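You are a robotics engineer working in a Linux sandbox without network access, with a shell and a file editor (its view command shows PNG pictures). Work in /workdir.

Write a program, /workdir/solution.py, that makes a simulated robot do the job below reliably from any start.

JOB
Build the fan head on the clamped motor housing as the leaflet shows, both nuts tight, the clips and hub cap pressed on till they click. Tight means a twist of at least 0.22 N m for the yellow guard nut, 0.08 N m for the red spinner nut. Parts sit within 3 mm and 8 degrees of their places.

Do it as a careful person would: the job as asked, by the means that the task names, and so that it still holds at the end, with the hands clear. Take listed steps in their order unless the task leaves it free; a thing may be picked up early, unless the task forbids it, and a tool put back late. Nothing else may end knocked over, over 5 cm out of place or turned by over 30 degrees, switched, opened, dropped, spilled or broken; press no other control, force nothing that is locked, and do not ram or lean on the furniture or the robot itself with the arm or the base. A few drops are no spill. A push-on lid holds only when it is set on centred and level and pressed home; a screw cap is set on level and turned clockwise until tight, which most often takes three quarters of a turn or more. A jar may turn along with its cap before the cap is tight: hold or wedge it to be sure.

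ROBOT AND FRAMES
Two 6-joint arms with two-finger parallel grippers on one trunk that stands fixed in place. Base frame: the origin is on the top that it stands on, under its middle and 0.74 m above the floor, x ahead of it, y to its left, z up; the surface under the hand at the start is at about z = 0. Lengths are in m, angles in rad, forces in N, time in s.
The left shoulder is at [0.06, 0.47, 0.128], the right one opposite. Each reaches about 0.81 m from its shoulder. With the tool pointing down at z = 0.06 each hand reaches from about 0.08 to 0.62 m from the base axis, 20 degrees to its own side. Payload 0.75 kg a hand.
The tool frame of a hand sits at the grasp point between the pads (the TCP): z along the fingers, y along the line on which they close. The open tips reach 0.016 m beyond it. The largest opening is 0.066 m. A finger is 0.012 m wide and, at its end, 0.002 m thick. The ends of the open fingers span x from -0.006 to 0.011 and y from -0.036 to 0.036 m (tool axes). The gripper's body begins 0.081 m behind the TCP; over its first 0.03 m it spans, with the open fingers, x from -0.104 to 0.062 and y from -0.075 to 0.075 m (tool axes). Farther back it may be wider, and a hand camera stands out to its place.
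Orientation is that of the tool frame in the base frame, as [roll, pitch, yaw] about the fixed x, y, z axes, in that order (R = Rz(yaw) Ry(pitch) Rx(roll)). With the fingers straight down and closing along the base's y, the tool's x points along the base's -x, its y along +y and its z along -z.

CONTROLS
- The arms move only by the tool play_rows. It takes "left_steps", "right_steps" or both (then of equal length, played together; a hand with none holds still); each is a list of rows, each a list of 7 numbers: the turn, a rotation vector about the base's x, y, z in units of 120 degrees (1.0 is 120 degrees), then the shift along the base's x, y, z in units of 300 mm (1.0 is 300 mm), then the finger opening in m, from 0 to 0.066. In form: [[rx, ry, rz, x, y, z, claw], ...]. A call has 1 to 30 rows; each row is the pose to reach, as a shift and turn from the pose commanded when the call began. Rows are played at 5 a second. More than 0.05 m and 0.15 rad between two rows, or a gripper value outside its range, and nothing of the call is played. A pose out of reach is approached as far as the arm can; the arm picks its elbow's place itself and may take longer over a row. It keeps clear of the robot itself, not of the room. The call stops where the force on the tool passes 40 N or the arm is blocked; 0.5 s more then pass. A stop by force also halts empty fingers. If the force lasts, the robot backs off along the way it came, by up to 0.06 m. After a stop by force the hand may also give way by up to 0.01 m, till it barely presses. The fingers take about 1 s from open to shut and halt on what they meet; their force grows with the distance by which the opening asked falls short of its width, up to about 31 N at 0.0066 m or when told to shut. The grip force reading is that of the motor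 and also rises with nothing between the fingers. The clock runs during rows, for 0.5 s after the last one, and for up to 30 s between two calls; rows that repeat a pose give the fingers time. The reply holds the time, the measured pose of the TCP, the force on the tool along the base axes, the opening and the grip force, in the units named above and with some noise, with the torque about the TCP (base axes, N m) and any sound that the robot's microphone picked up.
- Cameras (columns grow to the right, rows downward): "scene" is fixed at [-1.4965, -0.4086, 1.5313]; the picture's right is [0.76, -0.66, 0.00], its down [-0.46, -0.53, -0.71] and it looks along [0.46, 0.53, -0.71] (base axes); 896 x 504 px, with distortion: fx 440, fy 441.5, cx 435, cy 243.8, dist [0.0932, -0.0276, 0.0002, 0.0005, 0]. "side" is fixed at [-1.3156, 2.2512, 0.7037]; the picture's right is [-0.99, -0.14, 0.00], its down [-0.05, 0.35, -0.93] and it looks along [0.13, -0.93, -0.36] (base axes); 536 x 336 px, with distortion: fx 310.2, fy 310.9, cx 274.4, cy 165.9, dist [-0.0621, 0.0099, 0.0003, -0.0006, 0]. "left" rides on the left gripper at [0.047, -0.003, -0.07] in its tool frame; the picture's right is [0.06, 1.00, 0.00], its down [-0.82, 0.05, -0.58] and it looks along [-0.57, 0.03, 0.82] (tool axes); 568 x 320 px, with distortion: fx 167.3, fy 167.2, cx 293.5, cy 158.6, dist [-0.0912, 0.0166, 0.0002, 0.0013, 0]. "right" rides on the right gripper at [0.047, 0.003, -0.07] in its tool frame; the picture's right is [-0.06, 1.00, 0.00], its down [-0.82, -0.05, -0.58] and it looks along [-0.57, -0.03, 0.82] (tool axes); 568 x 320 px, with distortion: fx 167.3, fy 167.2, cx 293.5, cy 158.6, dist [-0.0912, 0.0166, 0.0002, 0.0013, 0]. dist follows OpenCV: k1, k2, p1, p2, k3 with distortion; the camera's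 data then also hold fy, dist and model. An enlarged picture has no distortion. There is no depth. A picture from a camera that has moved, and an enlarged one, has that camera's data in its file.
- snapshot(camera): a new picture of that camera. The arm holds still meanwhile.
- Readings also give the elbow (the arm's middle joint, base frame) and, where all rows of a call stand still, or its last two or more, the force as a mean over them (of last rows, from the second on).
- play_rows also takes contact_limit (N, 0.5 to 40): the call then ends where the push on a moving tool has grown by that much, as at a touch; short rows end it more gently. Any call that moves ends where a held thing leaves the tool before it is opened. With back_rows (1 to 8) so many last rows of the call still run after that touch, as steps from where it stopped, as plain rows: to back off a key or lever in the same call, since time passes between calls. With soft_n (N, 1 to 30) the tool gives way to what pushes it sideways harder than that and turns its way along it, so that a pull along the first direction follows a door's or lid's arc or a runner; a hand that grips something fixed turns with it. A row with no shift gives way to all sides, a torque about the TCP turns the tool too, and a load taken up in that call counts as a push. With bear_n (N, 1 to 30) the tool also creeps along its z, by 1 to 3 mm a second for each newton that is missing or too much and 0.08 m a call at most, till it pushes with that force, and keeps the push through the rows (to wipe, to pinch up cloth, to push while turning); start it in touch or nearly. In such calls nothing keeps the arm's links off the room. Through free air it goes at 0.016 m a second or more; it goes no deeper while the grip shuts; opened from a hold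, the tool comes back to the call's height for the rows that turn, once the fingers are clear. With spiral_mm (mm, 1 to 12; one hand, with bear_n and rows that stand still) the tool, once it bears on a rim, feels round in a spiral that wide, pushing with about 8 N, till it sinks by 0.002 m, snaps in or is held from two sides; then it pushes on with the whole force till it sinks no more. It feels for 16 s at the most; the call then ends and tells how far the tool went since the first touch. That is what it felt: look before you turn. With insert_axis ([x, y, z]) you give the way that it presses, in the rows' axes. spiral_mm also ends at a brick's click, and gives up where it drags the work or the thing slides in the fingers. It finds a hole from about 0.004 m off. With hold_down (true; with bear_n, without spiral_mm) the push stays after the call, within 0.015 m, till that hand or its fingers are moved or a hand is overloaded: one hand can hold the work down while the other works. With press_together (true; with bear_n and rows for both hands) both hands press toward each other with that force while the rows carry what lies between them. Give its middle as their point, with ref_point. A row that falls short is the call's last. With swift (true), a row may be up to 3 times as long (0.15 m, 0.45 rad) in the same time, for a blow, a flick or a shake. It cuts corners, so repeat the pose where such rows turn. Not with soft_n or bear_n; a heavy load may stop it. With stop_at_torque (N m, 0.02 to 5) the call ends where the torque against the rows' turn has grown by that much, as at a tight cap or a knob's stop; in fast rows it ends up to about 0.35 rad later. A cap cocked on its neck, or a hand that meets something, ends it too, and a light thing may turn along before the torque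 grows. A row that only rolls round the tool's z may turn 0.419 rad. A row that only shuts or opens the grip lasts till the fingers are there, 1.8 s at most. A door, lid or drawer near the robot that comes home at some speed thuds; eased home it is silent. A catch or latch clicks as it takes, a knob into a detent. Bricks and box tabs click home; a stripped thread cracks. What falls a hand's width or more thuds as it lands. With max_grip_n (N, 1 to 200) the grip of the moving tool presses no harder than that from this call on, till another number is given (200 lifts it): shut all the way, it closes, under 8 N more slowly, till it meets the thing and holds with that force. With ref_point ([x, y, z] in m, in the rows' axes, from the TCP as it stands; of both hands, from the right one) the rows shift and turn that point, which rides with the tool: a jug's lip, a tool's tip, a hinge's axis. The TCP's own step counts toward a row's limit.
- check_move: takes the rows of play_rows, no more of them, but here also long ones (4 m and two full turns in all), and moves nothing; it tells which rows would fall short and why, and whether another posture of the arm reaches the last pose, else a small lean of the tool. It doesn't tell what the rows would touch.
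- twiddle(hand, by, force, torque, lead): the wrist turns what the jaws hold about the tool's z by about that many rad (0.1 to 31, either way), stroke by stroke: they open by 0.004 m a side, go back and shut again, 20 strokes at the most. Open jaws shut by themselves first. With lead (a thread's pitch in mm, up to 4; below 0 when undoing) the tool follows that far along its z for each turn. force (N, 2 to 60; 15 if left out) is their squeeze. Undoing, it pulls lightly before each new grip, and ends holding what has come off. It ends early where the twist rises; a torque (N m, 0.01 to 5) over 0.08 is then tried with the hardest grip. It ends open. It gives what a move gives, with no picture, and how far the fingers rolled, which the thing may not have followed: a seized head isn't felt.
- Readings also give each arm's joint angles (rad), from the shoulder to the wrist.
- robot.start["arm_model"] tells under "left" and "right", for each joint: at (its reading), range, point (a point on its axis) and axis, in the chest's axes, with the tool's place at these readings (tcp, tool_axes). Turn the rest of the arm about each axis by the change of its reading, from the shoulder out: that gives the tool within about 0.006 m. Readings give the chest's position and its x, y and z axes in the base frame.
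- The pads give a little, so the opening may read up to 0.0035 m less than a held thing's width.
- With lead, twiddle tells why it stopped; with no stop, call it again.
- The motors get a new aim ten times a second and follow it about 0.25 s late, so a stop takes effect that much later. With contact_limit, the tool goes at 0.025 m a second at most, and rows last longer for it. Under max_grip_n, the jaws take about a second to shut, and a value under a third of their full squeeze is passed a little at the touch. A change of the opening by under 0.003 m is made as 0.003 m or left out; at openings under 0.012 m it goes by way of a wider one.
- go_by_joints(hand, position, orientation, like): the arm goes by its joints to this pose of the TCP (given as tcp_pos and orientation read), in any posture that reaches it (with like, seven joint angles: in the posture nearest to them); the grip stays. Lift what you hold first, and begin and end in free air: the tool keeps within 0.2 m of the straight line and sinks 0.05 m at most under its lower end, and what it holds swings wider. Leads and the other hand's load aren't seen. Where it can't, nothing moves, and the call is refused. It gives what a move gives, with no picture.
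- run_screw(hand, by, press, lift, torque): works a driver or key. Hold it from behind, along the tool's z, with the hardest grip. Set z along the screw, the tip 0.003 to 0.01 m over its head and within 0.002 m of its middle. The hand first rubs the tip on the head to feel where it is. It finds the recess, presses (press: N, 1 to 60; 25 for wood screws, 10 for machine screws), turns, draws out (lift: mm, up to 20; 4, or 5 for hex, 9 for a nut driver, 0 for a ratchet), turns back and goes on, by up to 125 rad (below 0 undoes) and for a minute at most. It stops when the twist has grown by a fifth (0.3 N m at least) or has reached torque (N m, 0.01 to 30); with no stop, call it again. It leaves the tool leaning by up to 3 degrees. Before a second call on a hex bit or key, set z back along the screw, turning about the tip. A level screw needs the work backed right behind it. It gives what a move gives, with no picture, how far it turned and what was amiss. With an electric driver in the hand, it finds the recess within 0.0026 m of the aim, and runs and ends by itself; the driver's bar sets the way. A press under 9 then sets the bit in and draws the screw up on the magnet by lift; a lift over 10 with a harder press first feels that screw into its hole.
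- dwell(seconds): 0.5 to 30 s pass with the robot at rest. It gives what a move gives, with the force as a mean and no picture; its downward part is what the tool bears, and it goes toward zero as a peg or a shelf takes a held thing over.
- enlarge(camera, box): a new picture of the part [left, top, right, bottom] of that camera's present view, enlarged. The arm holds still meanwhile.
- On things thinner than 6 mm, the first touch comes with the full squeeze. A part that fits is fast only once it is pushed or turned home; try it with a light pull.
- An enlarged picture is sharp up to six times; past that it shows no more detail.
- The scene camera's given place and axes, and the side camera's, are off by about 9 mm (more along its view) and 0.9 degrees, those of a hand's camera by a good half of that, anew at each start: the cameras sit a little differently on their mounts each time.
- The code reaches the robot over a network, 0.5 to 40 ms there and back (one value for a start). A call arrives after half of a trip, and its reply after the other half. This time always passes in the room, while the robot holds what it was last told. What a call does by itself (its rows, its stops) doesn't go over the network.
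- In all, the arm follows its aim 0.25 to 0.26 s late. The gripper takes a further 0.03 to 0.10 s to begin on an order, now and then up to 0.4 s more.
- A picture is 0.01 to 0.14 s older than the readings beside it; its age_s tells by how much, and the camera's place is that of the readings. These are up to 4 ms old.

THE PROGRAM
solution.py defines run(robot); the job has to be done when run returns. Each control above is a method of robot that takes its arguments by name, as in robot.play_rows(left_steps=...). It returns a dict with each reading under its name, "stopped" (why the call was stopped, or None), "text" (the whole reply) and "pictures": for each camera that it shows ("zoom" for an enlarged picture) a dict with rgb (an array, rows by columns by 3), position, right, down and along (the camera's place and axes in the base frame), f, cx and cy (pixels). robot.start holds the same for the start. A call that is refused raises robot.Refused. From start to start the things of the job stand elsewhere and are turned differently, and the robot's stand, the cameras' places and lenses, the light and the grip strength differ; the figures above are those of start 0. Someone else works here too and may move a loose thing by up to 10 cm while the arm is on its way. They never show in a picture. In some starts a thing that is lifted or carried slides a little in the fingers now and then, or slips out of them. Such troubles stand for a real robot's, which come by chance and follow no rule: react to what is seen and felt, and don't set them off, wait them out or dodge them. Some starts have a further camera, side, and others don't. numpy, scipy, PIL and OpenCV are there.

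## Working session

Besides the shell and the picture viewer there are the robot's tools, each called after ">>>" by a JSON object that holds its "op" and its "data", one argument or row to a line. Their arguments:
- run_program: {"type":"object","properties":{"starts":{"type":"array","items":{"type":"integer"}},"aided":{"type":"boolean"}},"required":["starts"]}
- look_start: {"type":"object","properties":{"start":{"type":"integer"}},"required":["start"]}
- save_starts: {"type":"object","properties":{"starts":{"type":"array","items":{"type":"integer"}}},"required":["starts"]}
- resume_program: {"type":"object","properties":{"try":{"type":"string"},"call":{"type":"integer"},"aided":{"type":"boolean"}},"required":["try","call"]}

Start 0 reads:
time: 0.0
left_tcp_pos: [0.3377, 0.1077, 0.2471]
left_orientation: [3.133, -0.009, -3.142]
left_contact_force: [-0.3, -0.6, 0.3]
left_wrist_torque: [0.03, 0.03, -0.02]
left_grip_width: 0.0661
left_gripper_force: 0.0
left_joint angles: [0.916, 0.375, 0.0, 0.99, 0.002, 1.791, 0.916]
left_elbow: [0.1612, 0.3388, 0.3849]
right_tcp_pos: [0.3029, -0.1837, 0.249]
right_orientation: [-3.137, -0.007, -3.14]
right_contact_force: [0.1, -0.1, -0.8]
right_wrist_torque: [-0.04, -0.02, 0.0]
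right_grip_width: 0.0661
right_gripper_force: 0.0
right_joint angles: [0.866, 0.063, 0.0, 1.424, 0.002, 1.663, 0.862]
right_elbow: [0.111, -0.41, 0.4241]
chest position: [-0.0001, 0.0, 0.128]
chest axes: [[1.0, -0.0002, 0.0], [0.0002, 1.0, 0.0], [0.0, 0.0, 1.0]]
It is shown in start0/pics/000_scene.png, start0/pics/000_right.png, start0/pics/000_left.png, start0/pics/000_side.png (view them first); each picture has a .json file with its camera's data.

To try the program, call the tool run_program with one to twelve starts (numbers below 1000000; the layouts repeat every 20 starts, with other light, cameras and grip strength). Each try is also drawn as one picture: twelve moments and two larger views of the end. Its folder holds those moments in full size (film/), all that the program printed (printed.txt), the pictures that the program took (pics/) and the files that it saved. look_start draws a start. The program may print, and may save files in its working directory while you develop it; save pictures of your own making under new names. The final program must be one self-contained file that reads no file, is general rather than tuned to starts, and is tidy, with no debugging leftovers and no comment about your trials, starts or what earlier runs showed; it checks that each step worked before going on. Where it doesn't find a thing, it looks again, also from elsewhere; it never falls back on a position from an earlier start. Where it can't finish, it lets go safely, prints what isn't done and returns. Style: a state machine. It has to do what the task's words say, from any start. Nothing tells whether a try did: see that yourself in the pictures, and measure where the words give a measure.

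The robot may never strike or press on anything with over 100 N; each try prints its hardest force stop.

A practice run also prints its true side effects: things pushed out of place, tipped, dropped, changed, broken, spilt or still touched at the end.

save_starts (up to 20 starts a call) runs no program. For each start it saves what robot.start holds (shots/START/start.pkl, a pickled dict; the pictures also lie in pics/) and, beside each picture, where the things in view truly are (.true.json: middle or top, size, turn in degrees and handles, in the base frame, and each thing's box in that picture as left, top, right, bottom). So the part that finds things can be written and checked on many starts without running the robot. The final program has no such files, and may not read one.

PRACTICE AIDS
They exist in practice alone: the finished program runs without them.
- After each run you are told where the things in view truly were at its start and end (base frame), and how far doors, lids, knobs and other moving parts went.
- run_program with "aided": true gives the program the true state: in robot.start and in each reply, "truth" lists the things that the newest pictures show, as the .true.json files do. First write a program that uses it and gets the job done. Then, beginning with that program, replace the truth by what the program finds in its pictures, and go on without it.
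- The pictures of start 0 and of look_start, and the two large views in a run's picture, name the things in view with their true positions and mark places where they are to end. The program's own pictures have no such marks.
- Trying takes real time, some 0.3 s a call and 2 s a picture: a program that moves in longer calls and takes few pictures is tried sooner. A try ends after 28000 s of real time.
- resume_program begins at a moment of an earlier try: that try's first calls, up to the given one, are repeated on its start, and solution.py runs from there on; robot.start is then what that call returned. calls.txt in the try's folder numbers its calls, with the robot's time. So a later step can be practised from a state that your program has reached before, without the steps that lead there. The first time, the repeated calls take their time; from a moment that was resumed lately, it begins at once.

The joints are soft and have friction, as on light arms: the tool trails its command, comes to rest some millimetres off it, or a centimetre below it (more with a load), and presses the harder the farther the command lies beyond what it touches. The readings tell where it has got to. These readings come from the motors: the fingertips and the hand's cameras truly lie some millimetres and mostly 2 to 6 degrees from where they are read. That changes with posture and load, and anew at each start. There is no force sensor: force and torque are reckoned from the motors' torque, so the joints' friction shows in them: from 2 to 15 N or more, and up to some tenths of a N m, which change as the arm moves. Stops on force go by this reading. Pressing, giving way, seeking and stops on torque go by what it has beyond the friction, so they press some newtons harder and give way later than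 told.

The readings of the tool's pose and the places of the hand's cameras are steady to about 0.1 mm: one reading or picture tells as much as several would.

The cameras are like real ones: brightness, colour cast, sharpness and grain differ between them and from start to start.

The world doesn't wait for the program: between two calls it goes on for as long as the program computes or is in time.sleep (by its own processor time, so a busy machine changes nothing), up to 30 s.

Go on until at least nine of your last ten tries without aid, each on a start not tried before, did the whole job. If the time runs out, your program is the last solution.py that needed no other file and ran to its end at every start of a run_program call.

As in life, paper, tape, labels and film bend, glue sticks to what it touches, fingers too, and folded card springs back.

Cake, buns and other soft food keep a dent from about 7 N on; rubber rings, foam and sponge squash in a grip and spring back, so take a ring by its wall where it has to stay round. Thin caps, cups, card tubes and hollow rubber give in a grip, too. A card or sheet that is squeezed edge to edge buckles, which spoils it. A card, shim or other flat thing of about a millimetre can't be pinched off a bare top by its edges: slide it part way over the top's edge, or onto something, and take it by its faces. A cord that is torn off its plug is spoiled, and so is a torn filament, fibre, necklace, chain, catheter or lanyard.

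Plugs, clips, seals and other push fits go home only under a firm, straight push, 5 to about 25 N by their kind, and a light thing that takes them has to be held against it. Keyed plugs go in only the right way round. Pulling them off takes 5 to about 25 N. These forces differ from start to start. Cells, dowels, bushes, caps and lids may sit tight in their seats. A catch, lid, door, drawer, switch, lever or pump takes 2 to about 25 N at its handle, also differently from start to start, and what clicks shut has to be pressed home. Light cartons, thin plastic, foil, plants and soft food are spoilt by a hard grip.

```bash
cd /workdir; ls -laR . | head -50; cat start0/pics/*.json; nproc; free -g; python3 -V
```

```text
.:
total 16
drwxr-xr-x  4 agent agent 4096 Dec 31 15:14 .
drwxr-xr-x 22 root  root  4096 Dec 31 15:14 ..
drwxr-xr-x  2 agent agent 4096 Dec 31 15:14 pics
drwxr-xr-x  3 agent agent 4096 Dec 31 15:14 start0

./pics:
total 8
drwxr-xr-x 2 agent agent 4096 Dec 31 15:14 .
drwxr-xr-x 4 agent agent 4096 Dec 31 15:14 ..

./start0:
total 12
drwxr-xr-x 3 agent agent 4096 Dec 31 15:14 .
drwxr-xr-x 4 agent agent 4096 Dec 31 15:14 ..
drwxr-xr-x 2 agent agent 4096 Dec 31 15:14 pics

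./start0/pics:
total 1380
drwxr-xr-x 2 agent agent   4096 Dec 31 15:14 .
drwxr-xr-x 3 agent agent   4096 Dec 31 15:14 ..
-rw-r--r-- 1 agent agent    274 Jan  1  1970 000_left.json
-rw-r--r-- 1 agent agent 301784 Jan  1  1970 000_left.png
-rw-r--r-- 1 agent agent    277 Jan  1  1970 000_right.json
-rw-r--r-- 1 agent agent 236538 Jan  1  1970 000_right.png
-rw-r--r-- 1 agent agent    277 Jan  1  1970 000_scene.json
-rw-r--r-- 1 agent agent 609877 Jan  1  1970 000_scene.png
-rw-r--r-- 1 agent agent    279 Jan  1  1970 000_side.json
-rw-r--r-- 1 agent agent 235222 Jan  1  1970 000_side.png
{"position": [0.2903, 0.1046, 0.3176], "right": [-0.0622, 0.998, 0.0093], "down": [0.8216, 0.0458, 0.5682], "along": [0.5666, 0.043, -0.8229], "f": 167.3, "cx": 293.5, "cy": 158.6, "fy": 167.2, "dist": [-0.0912, 0.0166, 0.0002, 0.0013, 0], "model": "radial", "age_s": 0.051}{"position": [0.2563, -0.1808, 0.32], "right": [0.0545, 0.9985, -0.0063], "down": [0.8208, -0.0412, 0.5697], "along": [0.5685, -0.0362, -0.8219], "f": 167.3, "cx": 293.5, "cy": 158.6, "fy": 167.2, "dist": [-0.0912, 0.0166, 0.0002, 0.0013, 0], "model": "radial", "age_s": 0.038}{"position": [-1.4965, -0.4086, 1.5313], "right": [0.7553, -0.6554, 0.0], "down": [-0.4641, -0.5349, -0.706], "along": [0.4627, 0.5333, -0.7082], "f": 440.0, "cx": 435.0, "cy": 243.8, "fy": 441.5, "dist": [0.0932, -0.0276, 0.0002, 0.0005, 0], "model": "radial", "age_s": 0.033}{"position": [-1.3156, 2.2512, 0.7037], "right": [-0.9908, -0.1354, 0.0], "down": [-0.0485, 0.3545, -0.9338], "along": [0.1265, -0.9252, -0.3578], "f": 310.2, "cx": 274.4, "cy": 165.9, "fy": 310.9, "dist": [-0.0621, 0.0099, 0.0003, -0.0006, 0], "model": "radial", "age_s": 0.054}2
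               total        used        free      shared  buff/cache   available
Mem:               3           0           3           0           0           3
Swap:              0           0           0
Python 3.13.15
```

View /workdir/start0/pics/000_scene.png

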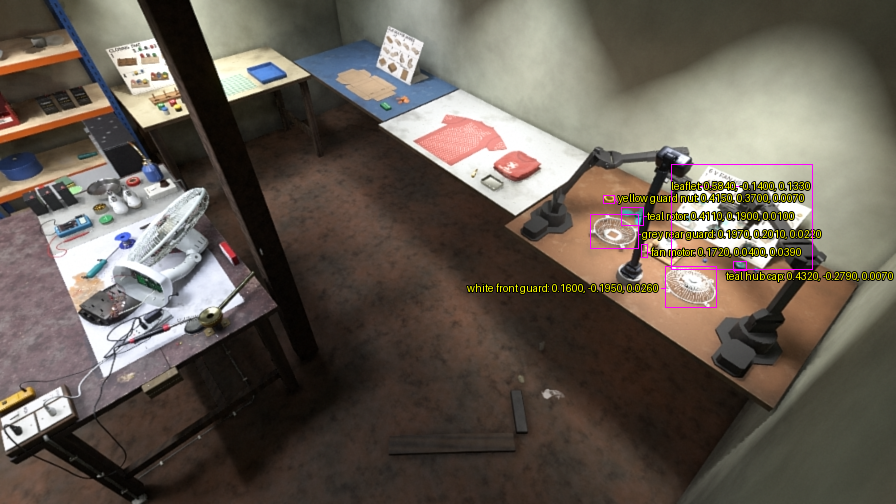

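View /workdir/start0/pics/000_right.png

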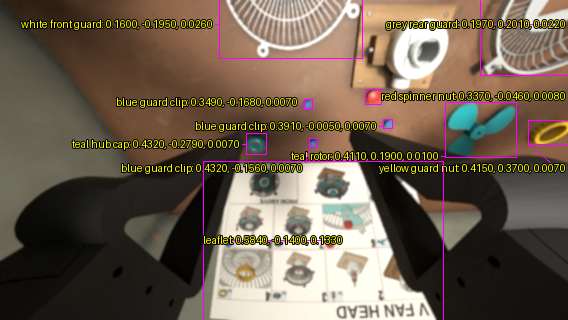

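View /workdir/start0/pics/000_left.png

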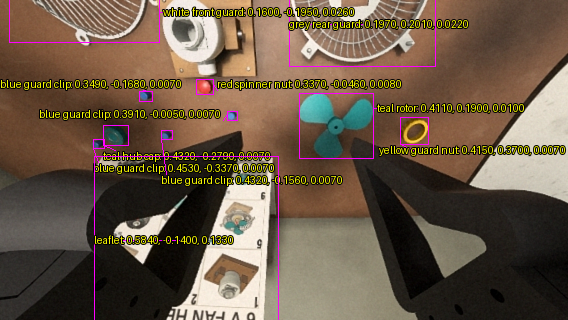

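View /workdir/start0/pics/000_side.png

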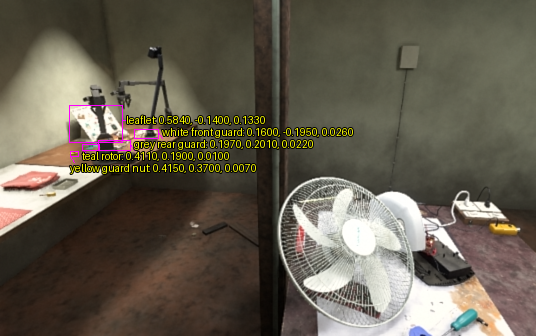

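>>> {"op": "save_starts", "data": {
  "starts": [0,1,2,3,4,5,6,7,8,9,10,11,12,13,14,15,16,17,18,19]
}}

```text
shots/0: start.pkl, pics/000_scene.true.json, pics/000_right.true.json, pics/000_left.true.json, pics/000_side.true.json
shots/1: start.pkl, pics/000_scene.true.json, pics/000_right.true.json, pics/000_left.true.json, pics/000_side.true.json
shots/2: start.pkl, pics/000_scene.true.json, pics/000_right.true.json, pics/000_left.true.json, pics/000_side.true.json
shots/3: start.pkl, pics/000_scene.true.json, pics/000_right.true.json, pics/000_left.true.json, pics/000_side.true.json
shots/4: start.pkl, pics/000_scene.true.json, pics/000_right.true.json, pics/000_left.true.json, pics/000_side.true.json
shots/5: start.pkl, pics/000_scene.true.json, pics/000_right.true.json, pics/000_left.true.json, pics/000_side.true.json
shots/6: start.pkl, pics/000_scene.true.json, pics/000_right.true.json, pics/000_left.true.json, pics/000_side.true.json
shots/7: start.pkl, pics/000_scene.true.json, pics/000_right.true.json, pics/000_left.true.json, pics/000_side.true.json
shots/8: start.pkl, pics/000_scene.true.json, pics/000_right.true.json, pics/000_left.true.json, pics/000_side.true.json
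shots/9: start.pkl, pics/000_scene.true.json, pics/000_right.true.json, pics/000_left.true.json, pics/000_side.true.json
shots/10: start.pkl, pics/000_scene.true.json, pics/000_right.true.json, pics/000_left.true.json, pics/000_side.true.json
shots/11: start.pkl, pics/000_scene.true.json, pics/000_right.true.json, pics/000_left.true.json, pics/000_side.true.json
shots/12: start.pkl, pics/000_scene.true.json, pics/000_right.true.json, pics/000_left.true.json, pics/000_side.true.json
shots/13: start.pkl, pics/000_scene.true.json, pics/000_right.true.json, pics/000_left.true.json, pics/000_side.true.json
shots/14: start.pkl, pics/000_scene.true.json, pics/000_right.true.json, pics/000_left.true.json, pics/000_side.true.json
shots/15: start.pkl, pics/000_scene.true.json, pics/000_right.true.json, pics/000_left.true.json, pics/000_side.true.json
shots/16: start.pkl, pics/000_scene.true.json, pics/000_right.true.json, pics/000_left.true.json, pics/000_side.true.json
shots/17: start.pkl, pics/000_scene.true.json, pics/000_right.true.json, pics/000_left.true.json, pics/000_side.true.json
shots/18: start.pkl, pics/000_scene.true.json, pics/000_right.true.json, pics/000_left.true.json, pics/000_side.true.json
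shots/19: start.pkl, pics/000_scene.true.json, pics/000_right.true.json, pics/000_left.true.json, pics/000_side.true.json
```

```bash
cd /workdir; ls -R shots/0 shots/1; for f in shots/0/pics/*.true.json; do echo $f; cat $f; echo; done; python3 -c "
import pickle
d=pickle.load(open('shots/0/start.pkl','rb'))
for k,v in d.items():
    if k=='pictures':
        for c,p in v.items(): print(c,{a:(b if a!='rgb' else b.shape) for a,b in p.items()})
    else: print(k,':',v)
"
```

```text
shots/0:
pics
start.pkl

shots/0/pics:
000_left.json
000_left.png
000_left.true.json
000_right.json
000_right.png
000_right.true.json
000_scene.json
000_scene.png
000_scene.true.json
000_side.json
000_side.png
000_side.true.json

shots/1:
pics
start.pkl

shots/1/pics:
000_left.json
000_left.png
000_left.true.json
000_right.json
000_right.png
000_right.true.json
000_scene.json
000_scene.png
000_scene.true.json
000_side.json
000_side.png
000_side.true.json
shots/0/pics/000_left.true.json
{"time_s": 0.0, "things": [{"name": "fan motor", "centre": [0.172, 0.04, 0.039], "size": [0.028, 0.022, 0.077], "yaw": -120.0, "tilt": 0, "foot_top_z": [0.0, 0.077]}, {"name": "grey rear guard", "centre": [0.197, 0.201, 0.022], "size": [0.194, 0.194, 0.044], "yaw": -83.0, "tilt": 0, "foot_top_z": [0.0, 0.044], "box": [289, -12, 435, 66]}, {"name": "teal rotor", "centre": [0.411, 0.19, 0.01], "size": [0.142, 0.143, 0.02], "yaw": -17.0, "tilt": 0, "foot_top_z": [0.0, 0.02], "box": [299, 93, 373, 158]}, {"name": "white front guard", "centre": [0.16, -0.195, 0.026], "size": [0.194, 0.194, 0.051], "yaw": -71.0, "tilt": 0, "foot_top_z": [0.0, 0.051], "box": [9, -15, 159, 42]}, {"name": "yellow guard nut", "centre": [0.415, 0.37, 0.007], "size": [0.053, 0.053, 0.013], "yaw": -16.0, "tilt": 0, "foot_top_z": [0.0, 0.013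], "box": [400, 117, 428, 144]}, {"name": "red spinner nut", "centre": [0.337, -0.046, 0.008], "size": [0.025, 0.025, 0.015], "yaw": 29.0, "tilt": 0, "foot_top_z": [0.0, 0.015], "box": [196, 79, 213, 94]}, {"name": "teal hub cap", "centre": [0.432, -0.279, 0.007], "size": [0.043, 0.043, 0.014], "yaw": 96.0, "tilt": 0, "foot_top_z": [0.0, 0.015], "box": [103, 125, 128, 145]}, {"name": "blue guard clip", "centre": [0.391, -0.005, 0.007], "size": [0.015, 0.015, 0.014], "yaw": -27.0, "tilt": 0, "foot_top_z": [0.0, 0.014], "box": [227, 111, 237, 120]}, {"name": "blue guard clip", "centre": [0.453, -0.337, 0.007], "size": [0.015, 0.015, 0.014], "yaw": -107.0, "tilt": 0, "foot_top_z": [0.0, 0.014], "box": [93, 139, 104, 148]}, {"name": "blue guard clip", "centre": [0.349, -0.168, 0.007], "size": [0.015, 0.015, 0.014], "yaw": -59.0, "tilt": 0, "foot_top_z": [0.0, 0.014], "box": [139, 91, 152, 101]}, {"name": "blue guard clip", "centre": [0.432, -0.156, 0.007], "size": [0.015, 0.015, 0.014], "yaw": -179.0, "tilt": 0, "foot_top_z": [0.0, 0.014], "box": [161, 130, 172, 139]}, {"name": "leaflet", "centre": [0.584, -0.14, 0.133], "size": [0.42, 0.193, 0.265], "yaw": -90.0, "tilt": 0, "foot_top_z": [0.0, 0.265], "box": [94, 156, 278, 329]}]}
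shots/0/pics/000_right.true.json
{"time_s": 0.0, "things": [{"name": "fan motor", "centre": [0.172, 0.04, 0.039], "size": [0.028, 0.022, 0.077], "yaw": -120.0, "tilt": 0, "foot_top_z": [0.0, 0.077]}, {"name": "grey rear guard", "centre": [0.197, 0.201, 0.022], "size": [0.194, 0.194, 0.044], "yaw": -83.0, "tilt": 0, "foot_top_z": [0.0, 0.044], "box": [480, -25, 622, 75]}, {"name": "teal rotor", "centre": [0.411, 0.19, 0.01], "size": [0.142, 0.143, 0.02], "yaw": -17.0, "tilt": 0, "foot_top_z": [0.0, 0.02], "box": [445, 102, 516, 157]}, {"name": "white front guard", "centre": [0.16, -0.195, 0.026], "size": [0.194, 0.194, 0.051], "yaw": -71.0, "tilt": 0, "foot_top_z": [0.0, 0.051], "box": [219, -11, 362, 58]}, {"name": "yellow guard nut", "centre": [0.415, 0.37, 0.007], "size": [0.053, 0.053, 0.013], "yaw": -16.0, "tilt": 0, "foot_top_z": [0.0, 0.013], "box": [528, 120, 572, 144]}, {"name": "red spinner nut", "centre": [0.337, -0.046, 0.008], "size": [0.025, 0.025, 0.015], "yaw": 29.0, "tilt": 0, "foot_top_z": [0.0, 0.015], "box": [365, 89, 381, 104]}, {"name": "teal hub cap", "centre": [0.432, -0.279, 0.007], "size": [0.043, 0.043, 0.014], "yaw": 96.0, "tilt": 0, "foot_top_z": [0.0, 0.015], "box": [246, 133, 266, 154]}, {"name": "blue guard clip", "centre": [0.391, -0.005, 0.007], "size": [0.015, 0.015, 0.014], "yaw": -27.0, "tilt": 0, "foot_top_z": [0.0, 0.014], "box": [383, 119, 392, 128]}, {"name": "blue guard clip", "centre": [0.453, -0.337, 0.007], "size": [0.015, 0.015, 0.014], "yaw": -107.0, "tilt": 0, "foot_top_z": [0.0, 0.014]}, {"name": "blue guard clip", "centre": [0.349, -0.168, 0.007], "size": [0.015, 0.015, 0.014], "yaw": -59.0, "tilt": 0, "foot_top_z": [0.0, 0.014], "box": [304, 99, 312, 109]}, {"name": "blue guard clip", "centre": [0.432, -0.156, 0.007], "size":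 [0.015, 0.015, 0.014], "yaw": -179.0, "tilt": 0, "foot_top_z": [0.0, 0.014], "box": [309, 138, 317, 147]}, {"name": "leaflet", "centre": [0.584, -0.14, 0.133], "size": [0.42, 0.193, 0.265], "yaw": -90.0, "tilt": 0, "foot_top_z": [0.0, 0.265], "box": [203, 161, 443, 323]}]}
shots/0/pics/000_scene.true.json
{"time_s": 0.0, "things": [{"name": "fan motor", "centre": [0.172, 0.04, 0.039], "size": [0.028, 0.022, 0.077], "yaw": -120.0, "tilt": 0, "foot_top_z": [0.0, 0.077], "box": [641, 244, 647, 257]}, {"name": "grey rear guard", "centre": [0.197, 0.201, 0.022], "size": [0.194, 0.194, 0.044], "yaw": -83.0, "tilt": 0, "foot_top_z": [0.0, 0.044], "box": [590, 214, 638, 248]}, {"name": "teal rotor", "centre": [0.411, 0.19, 0.01], "size": [0.142, 0.143, 0.02], "yaw": -17.0, "tilt": 0, "foot_top_z": [0.0, 0.02], "box": [621, 207, 643, 225]}, {"name": "white front guard", "centre": [0.16, -0.195, 0.026], "size": [0.194, 0.194, 0.051], "yaw": -71.0, "tilt": 0, "foot_top_z": [0.0, 0.051], "box": [665, 266, 716, 307]}, {"name": "yellow guard nut", "centre": [0.415, 0.37, 0.007], "size": [0.053, 0.053, 0.013], "yaw": -16.0, "tilt": 0, "foot_top_z": [0.0, 0.013], "box": [603, 195, 614, 203]}, {"name": "red spinner nut", "centre": [0.337, -0.046, 0.008], "size": [0.025, 0.025, 0.015], "yaw": 29.0, "tilt": 0, "foot_top_z": [0.0, 0.015]}, {"name": "teal hub cap", "centre": [0.432, -0.279, 0.007], "size": [0.043, 0.043, 0.014], "yaw": 96.0, "tilt": 0, "foot_top_z": [0.0, 0.015], "box": [733, 261, 746, 270]}, {"name": "blue guard clip", "centre": [0.391, -0.005, 0.007], "size": [0.015, 0.015, 0.014], "yaw": -27.0, "tilt": 0, "foot_top_z": [0.0, 0.014]}, {"name": "blue guard clip", "centre": [0.453, -0.337, 0.007], "size": [0.015, 0.015, 0.014], "yaw": -107.0, "tilt": 0, "foot_top_z": [0.0,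 0.014]}, {"name": "blue guard clip", "centre": [0.349, -0.168, 0.007], "size": [0.015, 0.015, 0.014], "yaw": -59.0, "tilt": 0, "foot_top_z": [0.0, 0.014]}, {"name": "blue guard clip", "centre": [0.432, -0.156, 0.007], "size": [0.015, 0.015, 0.014], "yaw": -179.0, "tilt": 0, "foot_top_z": [0.0, 0.014]}, {"name": "leaflet", "centre": [0.584, -0.14, 0.133], "size": [0.42, 0.193, 0.265], "yaw": -90.0, "tilt": 0, "foot_top_z": [0.0, 0.265], "box": [671, 164, 812, 269]}]}
shots/0/pics/000_side.true.json
{"time_s": 0.0, "things": [{"name": "fan motor", "centre": [0.172, 0.04, 0.039], "size": [0.028, 0.022, 0.077], "yaw": -120.0, "tilt": 0, "foot_top_z": [0.0, 0.077]}, {"name": "grey rear guard", "centre": [0.197, 0.201, 0.022], "size": [0.194, 0.194, 0.044], "yaw": -83.0, "tilt": 0, "foot_top_z": [0.0, 0.044], "box": [98, 140, 130, 150]}, {"name": "teal rotor", "centre": [0.411, 0.19, 0.01], "size": [0.142, 0.143, 0.02], "yaw": -17.0, "tilt": 0, "foot_top_z": [0.0, 0.02], "box": [82, 144, 99, 150]}, {"name": "white front guard", "centre": [0.16, -0.195, 0.026], "size": [0.194, 0.194, 0.051], "yaw": -71.0, "tilt": 0, "foot_top_z": [0.0, 0.051], "box": [134, 129, 158, 138]}, {"name": "yellow guard nut", "centre": [0.415, 0.37, 0.007], "size": [0.053, 0.053, 0.013], "yaw": -16.0, "tilt": 0, "foot_top_z": [0.0, 0.013], "box": [70, 151, 78, 156]}, {"name": "red spinner nut", "centre": [0.337, -0.046, 0.008], "size": [0.025, 0.025, 0.015], "yaw": 29.0, "tilt": 0, "foot_top_z": [0.0, 0.015]}, {"name": "teal hub cap", "centre": [0.432, -0.279, 0.007], "size": [0.043, 0.043, 0.014], "yaw": 96.0, "tilt": 0, "foot_top_z": [0.0, 0.015]}, {"name": "blue guard clip", "centre": [0.391, -0.005, 0.007], "size": [0.015, 0.015, 0.014], "yaw": -27.0, "tilt": 0, "foot_top_z": [0.0, 0.014]}, {"name":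 "blue guard clip", "centre": [0.453, -0.337, 0.007], "size": [0.015, 0.015, 0.014], "yaw": -107.0, "tilt": 0, "foot_top_z": [0.0, 0.014]}, {"name": "blue guard clip", "centre": [0.349, -0.168, 0.007], "size": [0.015, 0.015, 0.014], "yaw": -59.0, "tilt": 0, "foot_top_z": [0.0, 0.014]}, {"name": "blue guard clip", "centre": [0.432, -0.156, 0.007], "size": [0.015, 0.015, 0.014], "yaw": -179.0, "tilt": 0, "foot_top_z": [0.0, 0.014]}, {"name": "leaflet", "centre": [0.584, -0.14, 0.133], "size": [0.42, 0.193, 0.265], "yaw": -90.0, "tilt": 0, "foot_top_z": [0.0, 0.265], "box": [69, 105, 122, 142]}]}
stopped : None
text : time: 0.0
left_tcp_pos: [0.3377, 0.1077, 0.2471]
left_orientation: [3.133, -0.009, -3.142]
left_contact_force: [-0.3, -0.6, 0.3]
left_wrist_torque: [0.03, 0.03, -0.02]
left_grip_width: 0.0661
left_gripper_force: 0.0
left_joint angles: [0.916, 0.375, 0.0, 0.99, 0.002, 1.791, 0.916]
left_elbow: [0.1612, 0.3388, 0.3849]
right_tcp_pos: [0.3029, -0.1837, 0.249]
right_orientation: [-3.137, -0.007, -3.14]
right_contact_force: [0.1, -0.1, -0.8]
right_wrist_torque: [-0.04, -0.02, 0.0]
right_grip_width: 0.0661
right_gripper_force: 0.0
right_joint angles: [0.866, 0.063, 0.0, 1.424, 0.002, 1.663, 0.862]
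right_elbow: [0.111, -0.41, 0.4241]
chest position: [-0.0001, 0.0, 0.128]
chest axes: [[1.0, -0.0002, 0.0], [0.0002, 1.0, 0.0], [0.0, 0.0, 1.0]]
time : 0.0
left_tcp_pos : [0.3377, 0.1077, 0.2471]
left_orientation : [3.133, -0.009, -3.142]
left_contact_force : [-0.3, -0.6, 0.3]
left_wrist_torque : [0.03, 0.03, -0.02]
left_grip_width : 0.0661
left_gripper_force : 0.0
left_joint angles : [0.916, 0.375, 0.0, 0.99, 0.002, 1.791, 0.916]
left_elbow : [0.1612, 0.3388, 0.3849]
right_tcp_pos : [0.3029, -0.1837, 0.249]
right_orientation : [-3.137, -0.007, -3.14]
right_contact_force : [0.1, -0.1, -0.8]
right_wrist_torque : [-0.04, -0.02, 0.0]
right_grip_width : 0.0661
right_gripper_force : 0.0
right_joint angles : [0.866, 0.063, 0.0, 1.424, 0.002, 1.663, 0.862]
right_elbow : [0.111, -0.41, 0.4241]
chest position : [-0.0001, 0.0, 0.128]
chest axes : [[1.0, -0.0002, 0.0], [0.0002, 1.0, 0.0], [0.0, 0.0, 1.0]]
scene {'position': array([-1.4965, -0.4086,  1.5313]), 'right': array([ 0.7553, -0.6554,  0.    ]), 'down': array([-0.4641, -0.5349, -0.706 ]), 'along': array([ 0.4627,  0.5333, -0.7082]), 'f': 440.0, 'cx': 435.0, 'cy': 243.8, 'fy': 441.5, 'dist': array([ 0.0932, -0.0276,  0.0002,  0.0005,  0.    ]), 'model': 'radial', 'age_s': 0.033, 'rgb': (504, 896, 3)}
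right {'position': array([ 0.2563, -0.1808,  0.32  ]), 'right': array([ 0.0545,  0.9985, -0.0063]), 'down': array([ 0.8208, -0.0412,  0.5697]), 'along': array([ 0.5685, -0.0362, -0.8219]), 'f': 167.3, 'cx': 293.5, 'cy': 158.6, 'fy': 167.2, 'dist': array([-0.0912,  0.0166,  0.0002,  0.0013,  0.    ]), 'model': 'radial', 'age_s': 0.038, 'rgb': (320, 568, 3)}
left {'position': array([0.2903, 0.1046, 0.3176]), 'right': array([-0.0622,  0.998 ,  0.0093]), 'down': array([0.8216, 0.0458, 0.5682]), 'along': array([ 0.5666,  0.043 , -0.8229]), 'f': 167.3, 'cx': 293.5, 'cy': 158.6, 'fy': 167.2, 'dist': array([-0.0912,  0.0166,  0.0002,  0.0013,  0.    ]), 'model': 'radial', 'age_s': 0.051, 'rgb': (320, 568, 3)}
side {'position': array([-1.3156,  2.2512,  0.7037]), 'right': array([-0.9908, -0.1354,  0.    ]), 'down': array([-0.0485,  0.3545, -0.9338]), 'along': array([ 0.1265, -0.9252, -0.3578]), 'f': 310.2, 'cx': 274.4, 'cy': 165.9, 'fy': 310.9, 'dist': array([-0.0621,  0.0099,  0.0003, -0.0006,  0.    ]), 'model': 'radial', 'age_s': 0.054, 'rgb': (336, 536, 3)}
arm_model : {'left': {'at': [0.91647, 0.37542, 0.0, 0.98908, 0.00175, 1.79001, 0.9156], 'range': [[-3.05433, 3.05433], [-1.81514, 1.22173], [0.0, 0.0], [0.03491, 3.10669], [-3.05433, 3.05433], [-1.8326, 2.19911], [-3.05433, 3.05433]], 'point': [[0.06, 0.47, -0.048], [0.06, 0.47, 0.0], [0.06, 0.47, 0.0], [0.1607, 0.3388, 0.2573], [0.2798, 0.1835, 0.2983], [0.3394, 0.1058, 0.3188], [0.3384, 0.1067, 0.2141]], 'axis': [[0.0, 0.0, -1.0], [0.7935, 0.6086, 0.0], [0.0, 0.0, 0.0], [0.7935, 0.6086, 0.0], [-0.5957, 0.7766, -0.205], [0.7937, 0.6083, -0.0017], [0.0091, -0.0092, 0.9999]], 'slides': [False, False, False, False, False, False, False], 'tcp': [0.3376, 0.1076, 0.1191], 'tool_axes': [[-1.0, 0.0004, 0.0083], [0.0005, 1.0, 0.0092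], [-0.0083, 0.0092, -0.9999]]}, 'right': {'at': [0.86603, 0.06301, 0.0, 1.42419, 0.00192, 1.66365, 0.86289], 'range': [[-3.05433, 3.05433], [-1.81514, 1.22173], [0.0, 0.0], [0.03491, 3.10669], [-3.05433, 3.05433], [-1.8326, 2.19911], [-3.05433, 3.05433]], 'point': [[0.06, -0.47, -0.048], [0.06, -0.47, 0.0], [0.06, -0.47, 0.0], [0.1107, -0.4103, 0.2957], [0.2399, -0.2585, 0.3124], [0.3044, -0.1826, 0.3207], [0.3036, -0.1832, 0.216]], 'axis': [[0.0, 0.0, 1.0], [-0.7618, 0.6478, 0.0], [0.0, 0.0, 0.0], [-0.7618, 0.6478, 0.0], [0.6456, 0.7591, 0.0834], [-0.7619, 0.6477, 0.0019], [-0.0075, -0.0059, -1.0]], 'slides': [False, False, False, False, False, False, False], 'tcp': [0.303, -0.1838, 0.121], 'tool_axes': [[-1.0, -0.0025, 0.0067], [-0.0025, 1.0, -0.0059], [-0.0067, -0.0059, -1.0]]}}
```

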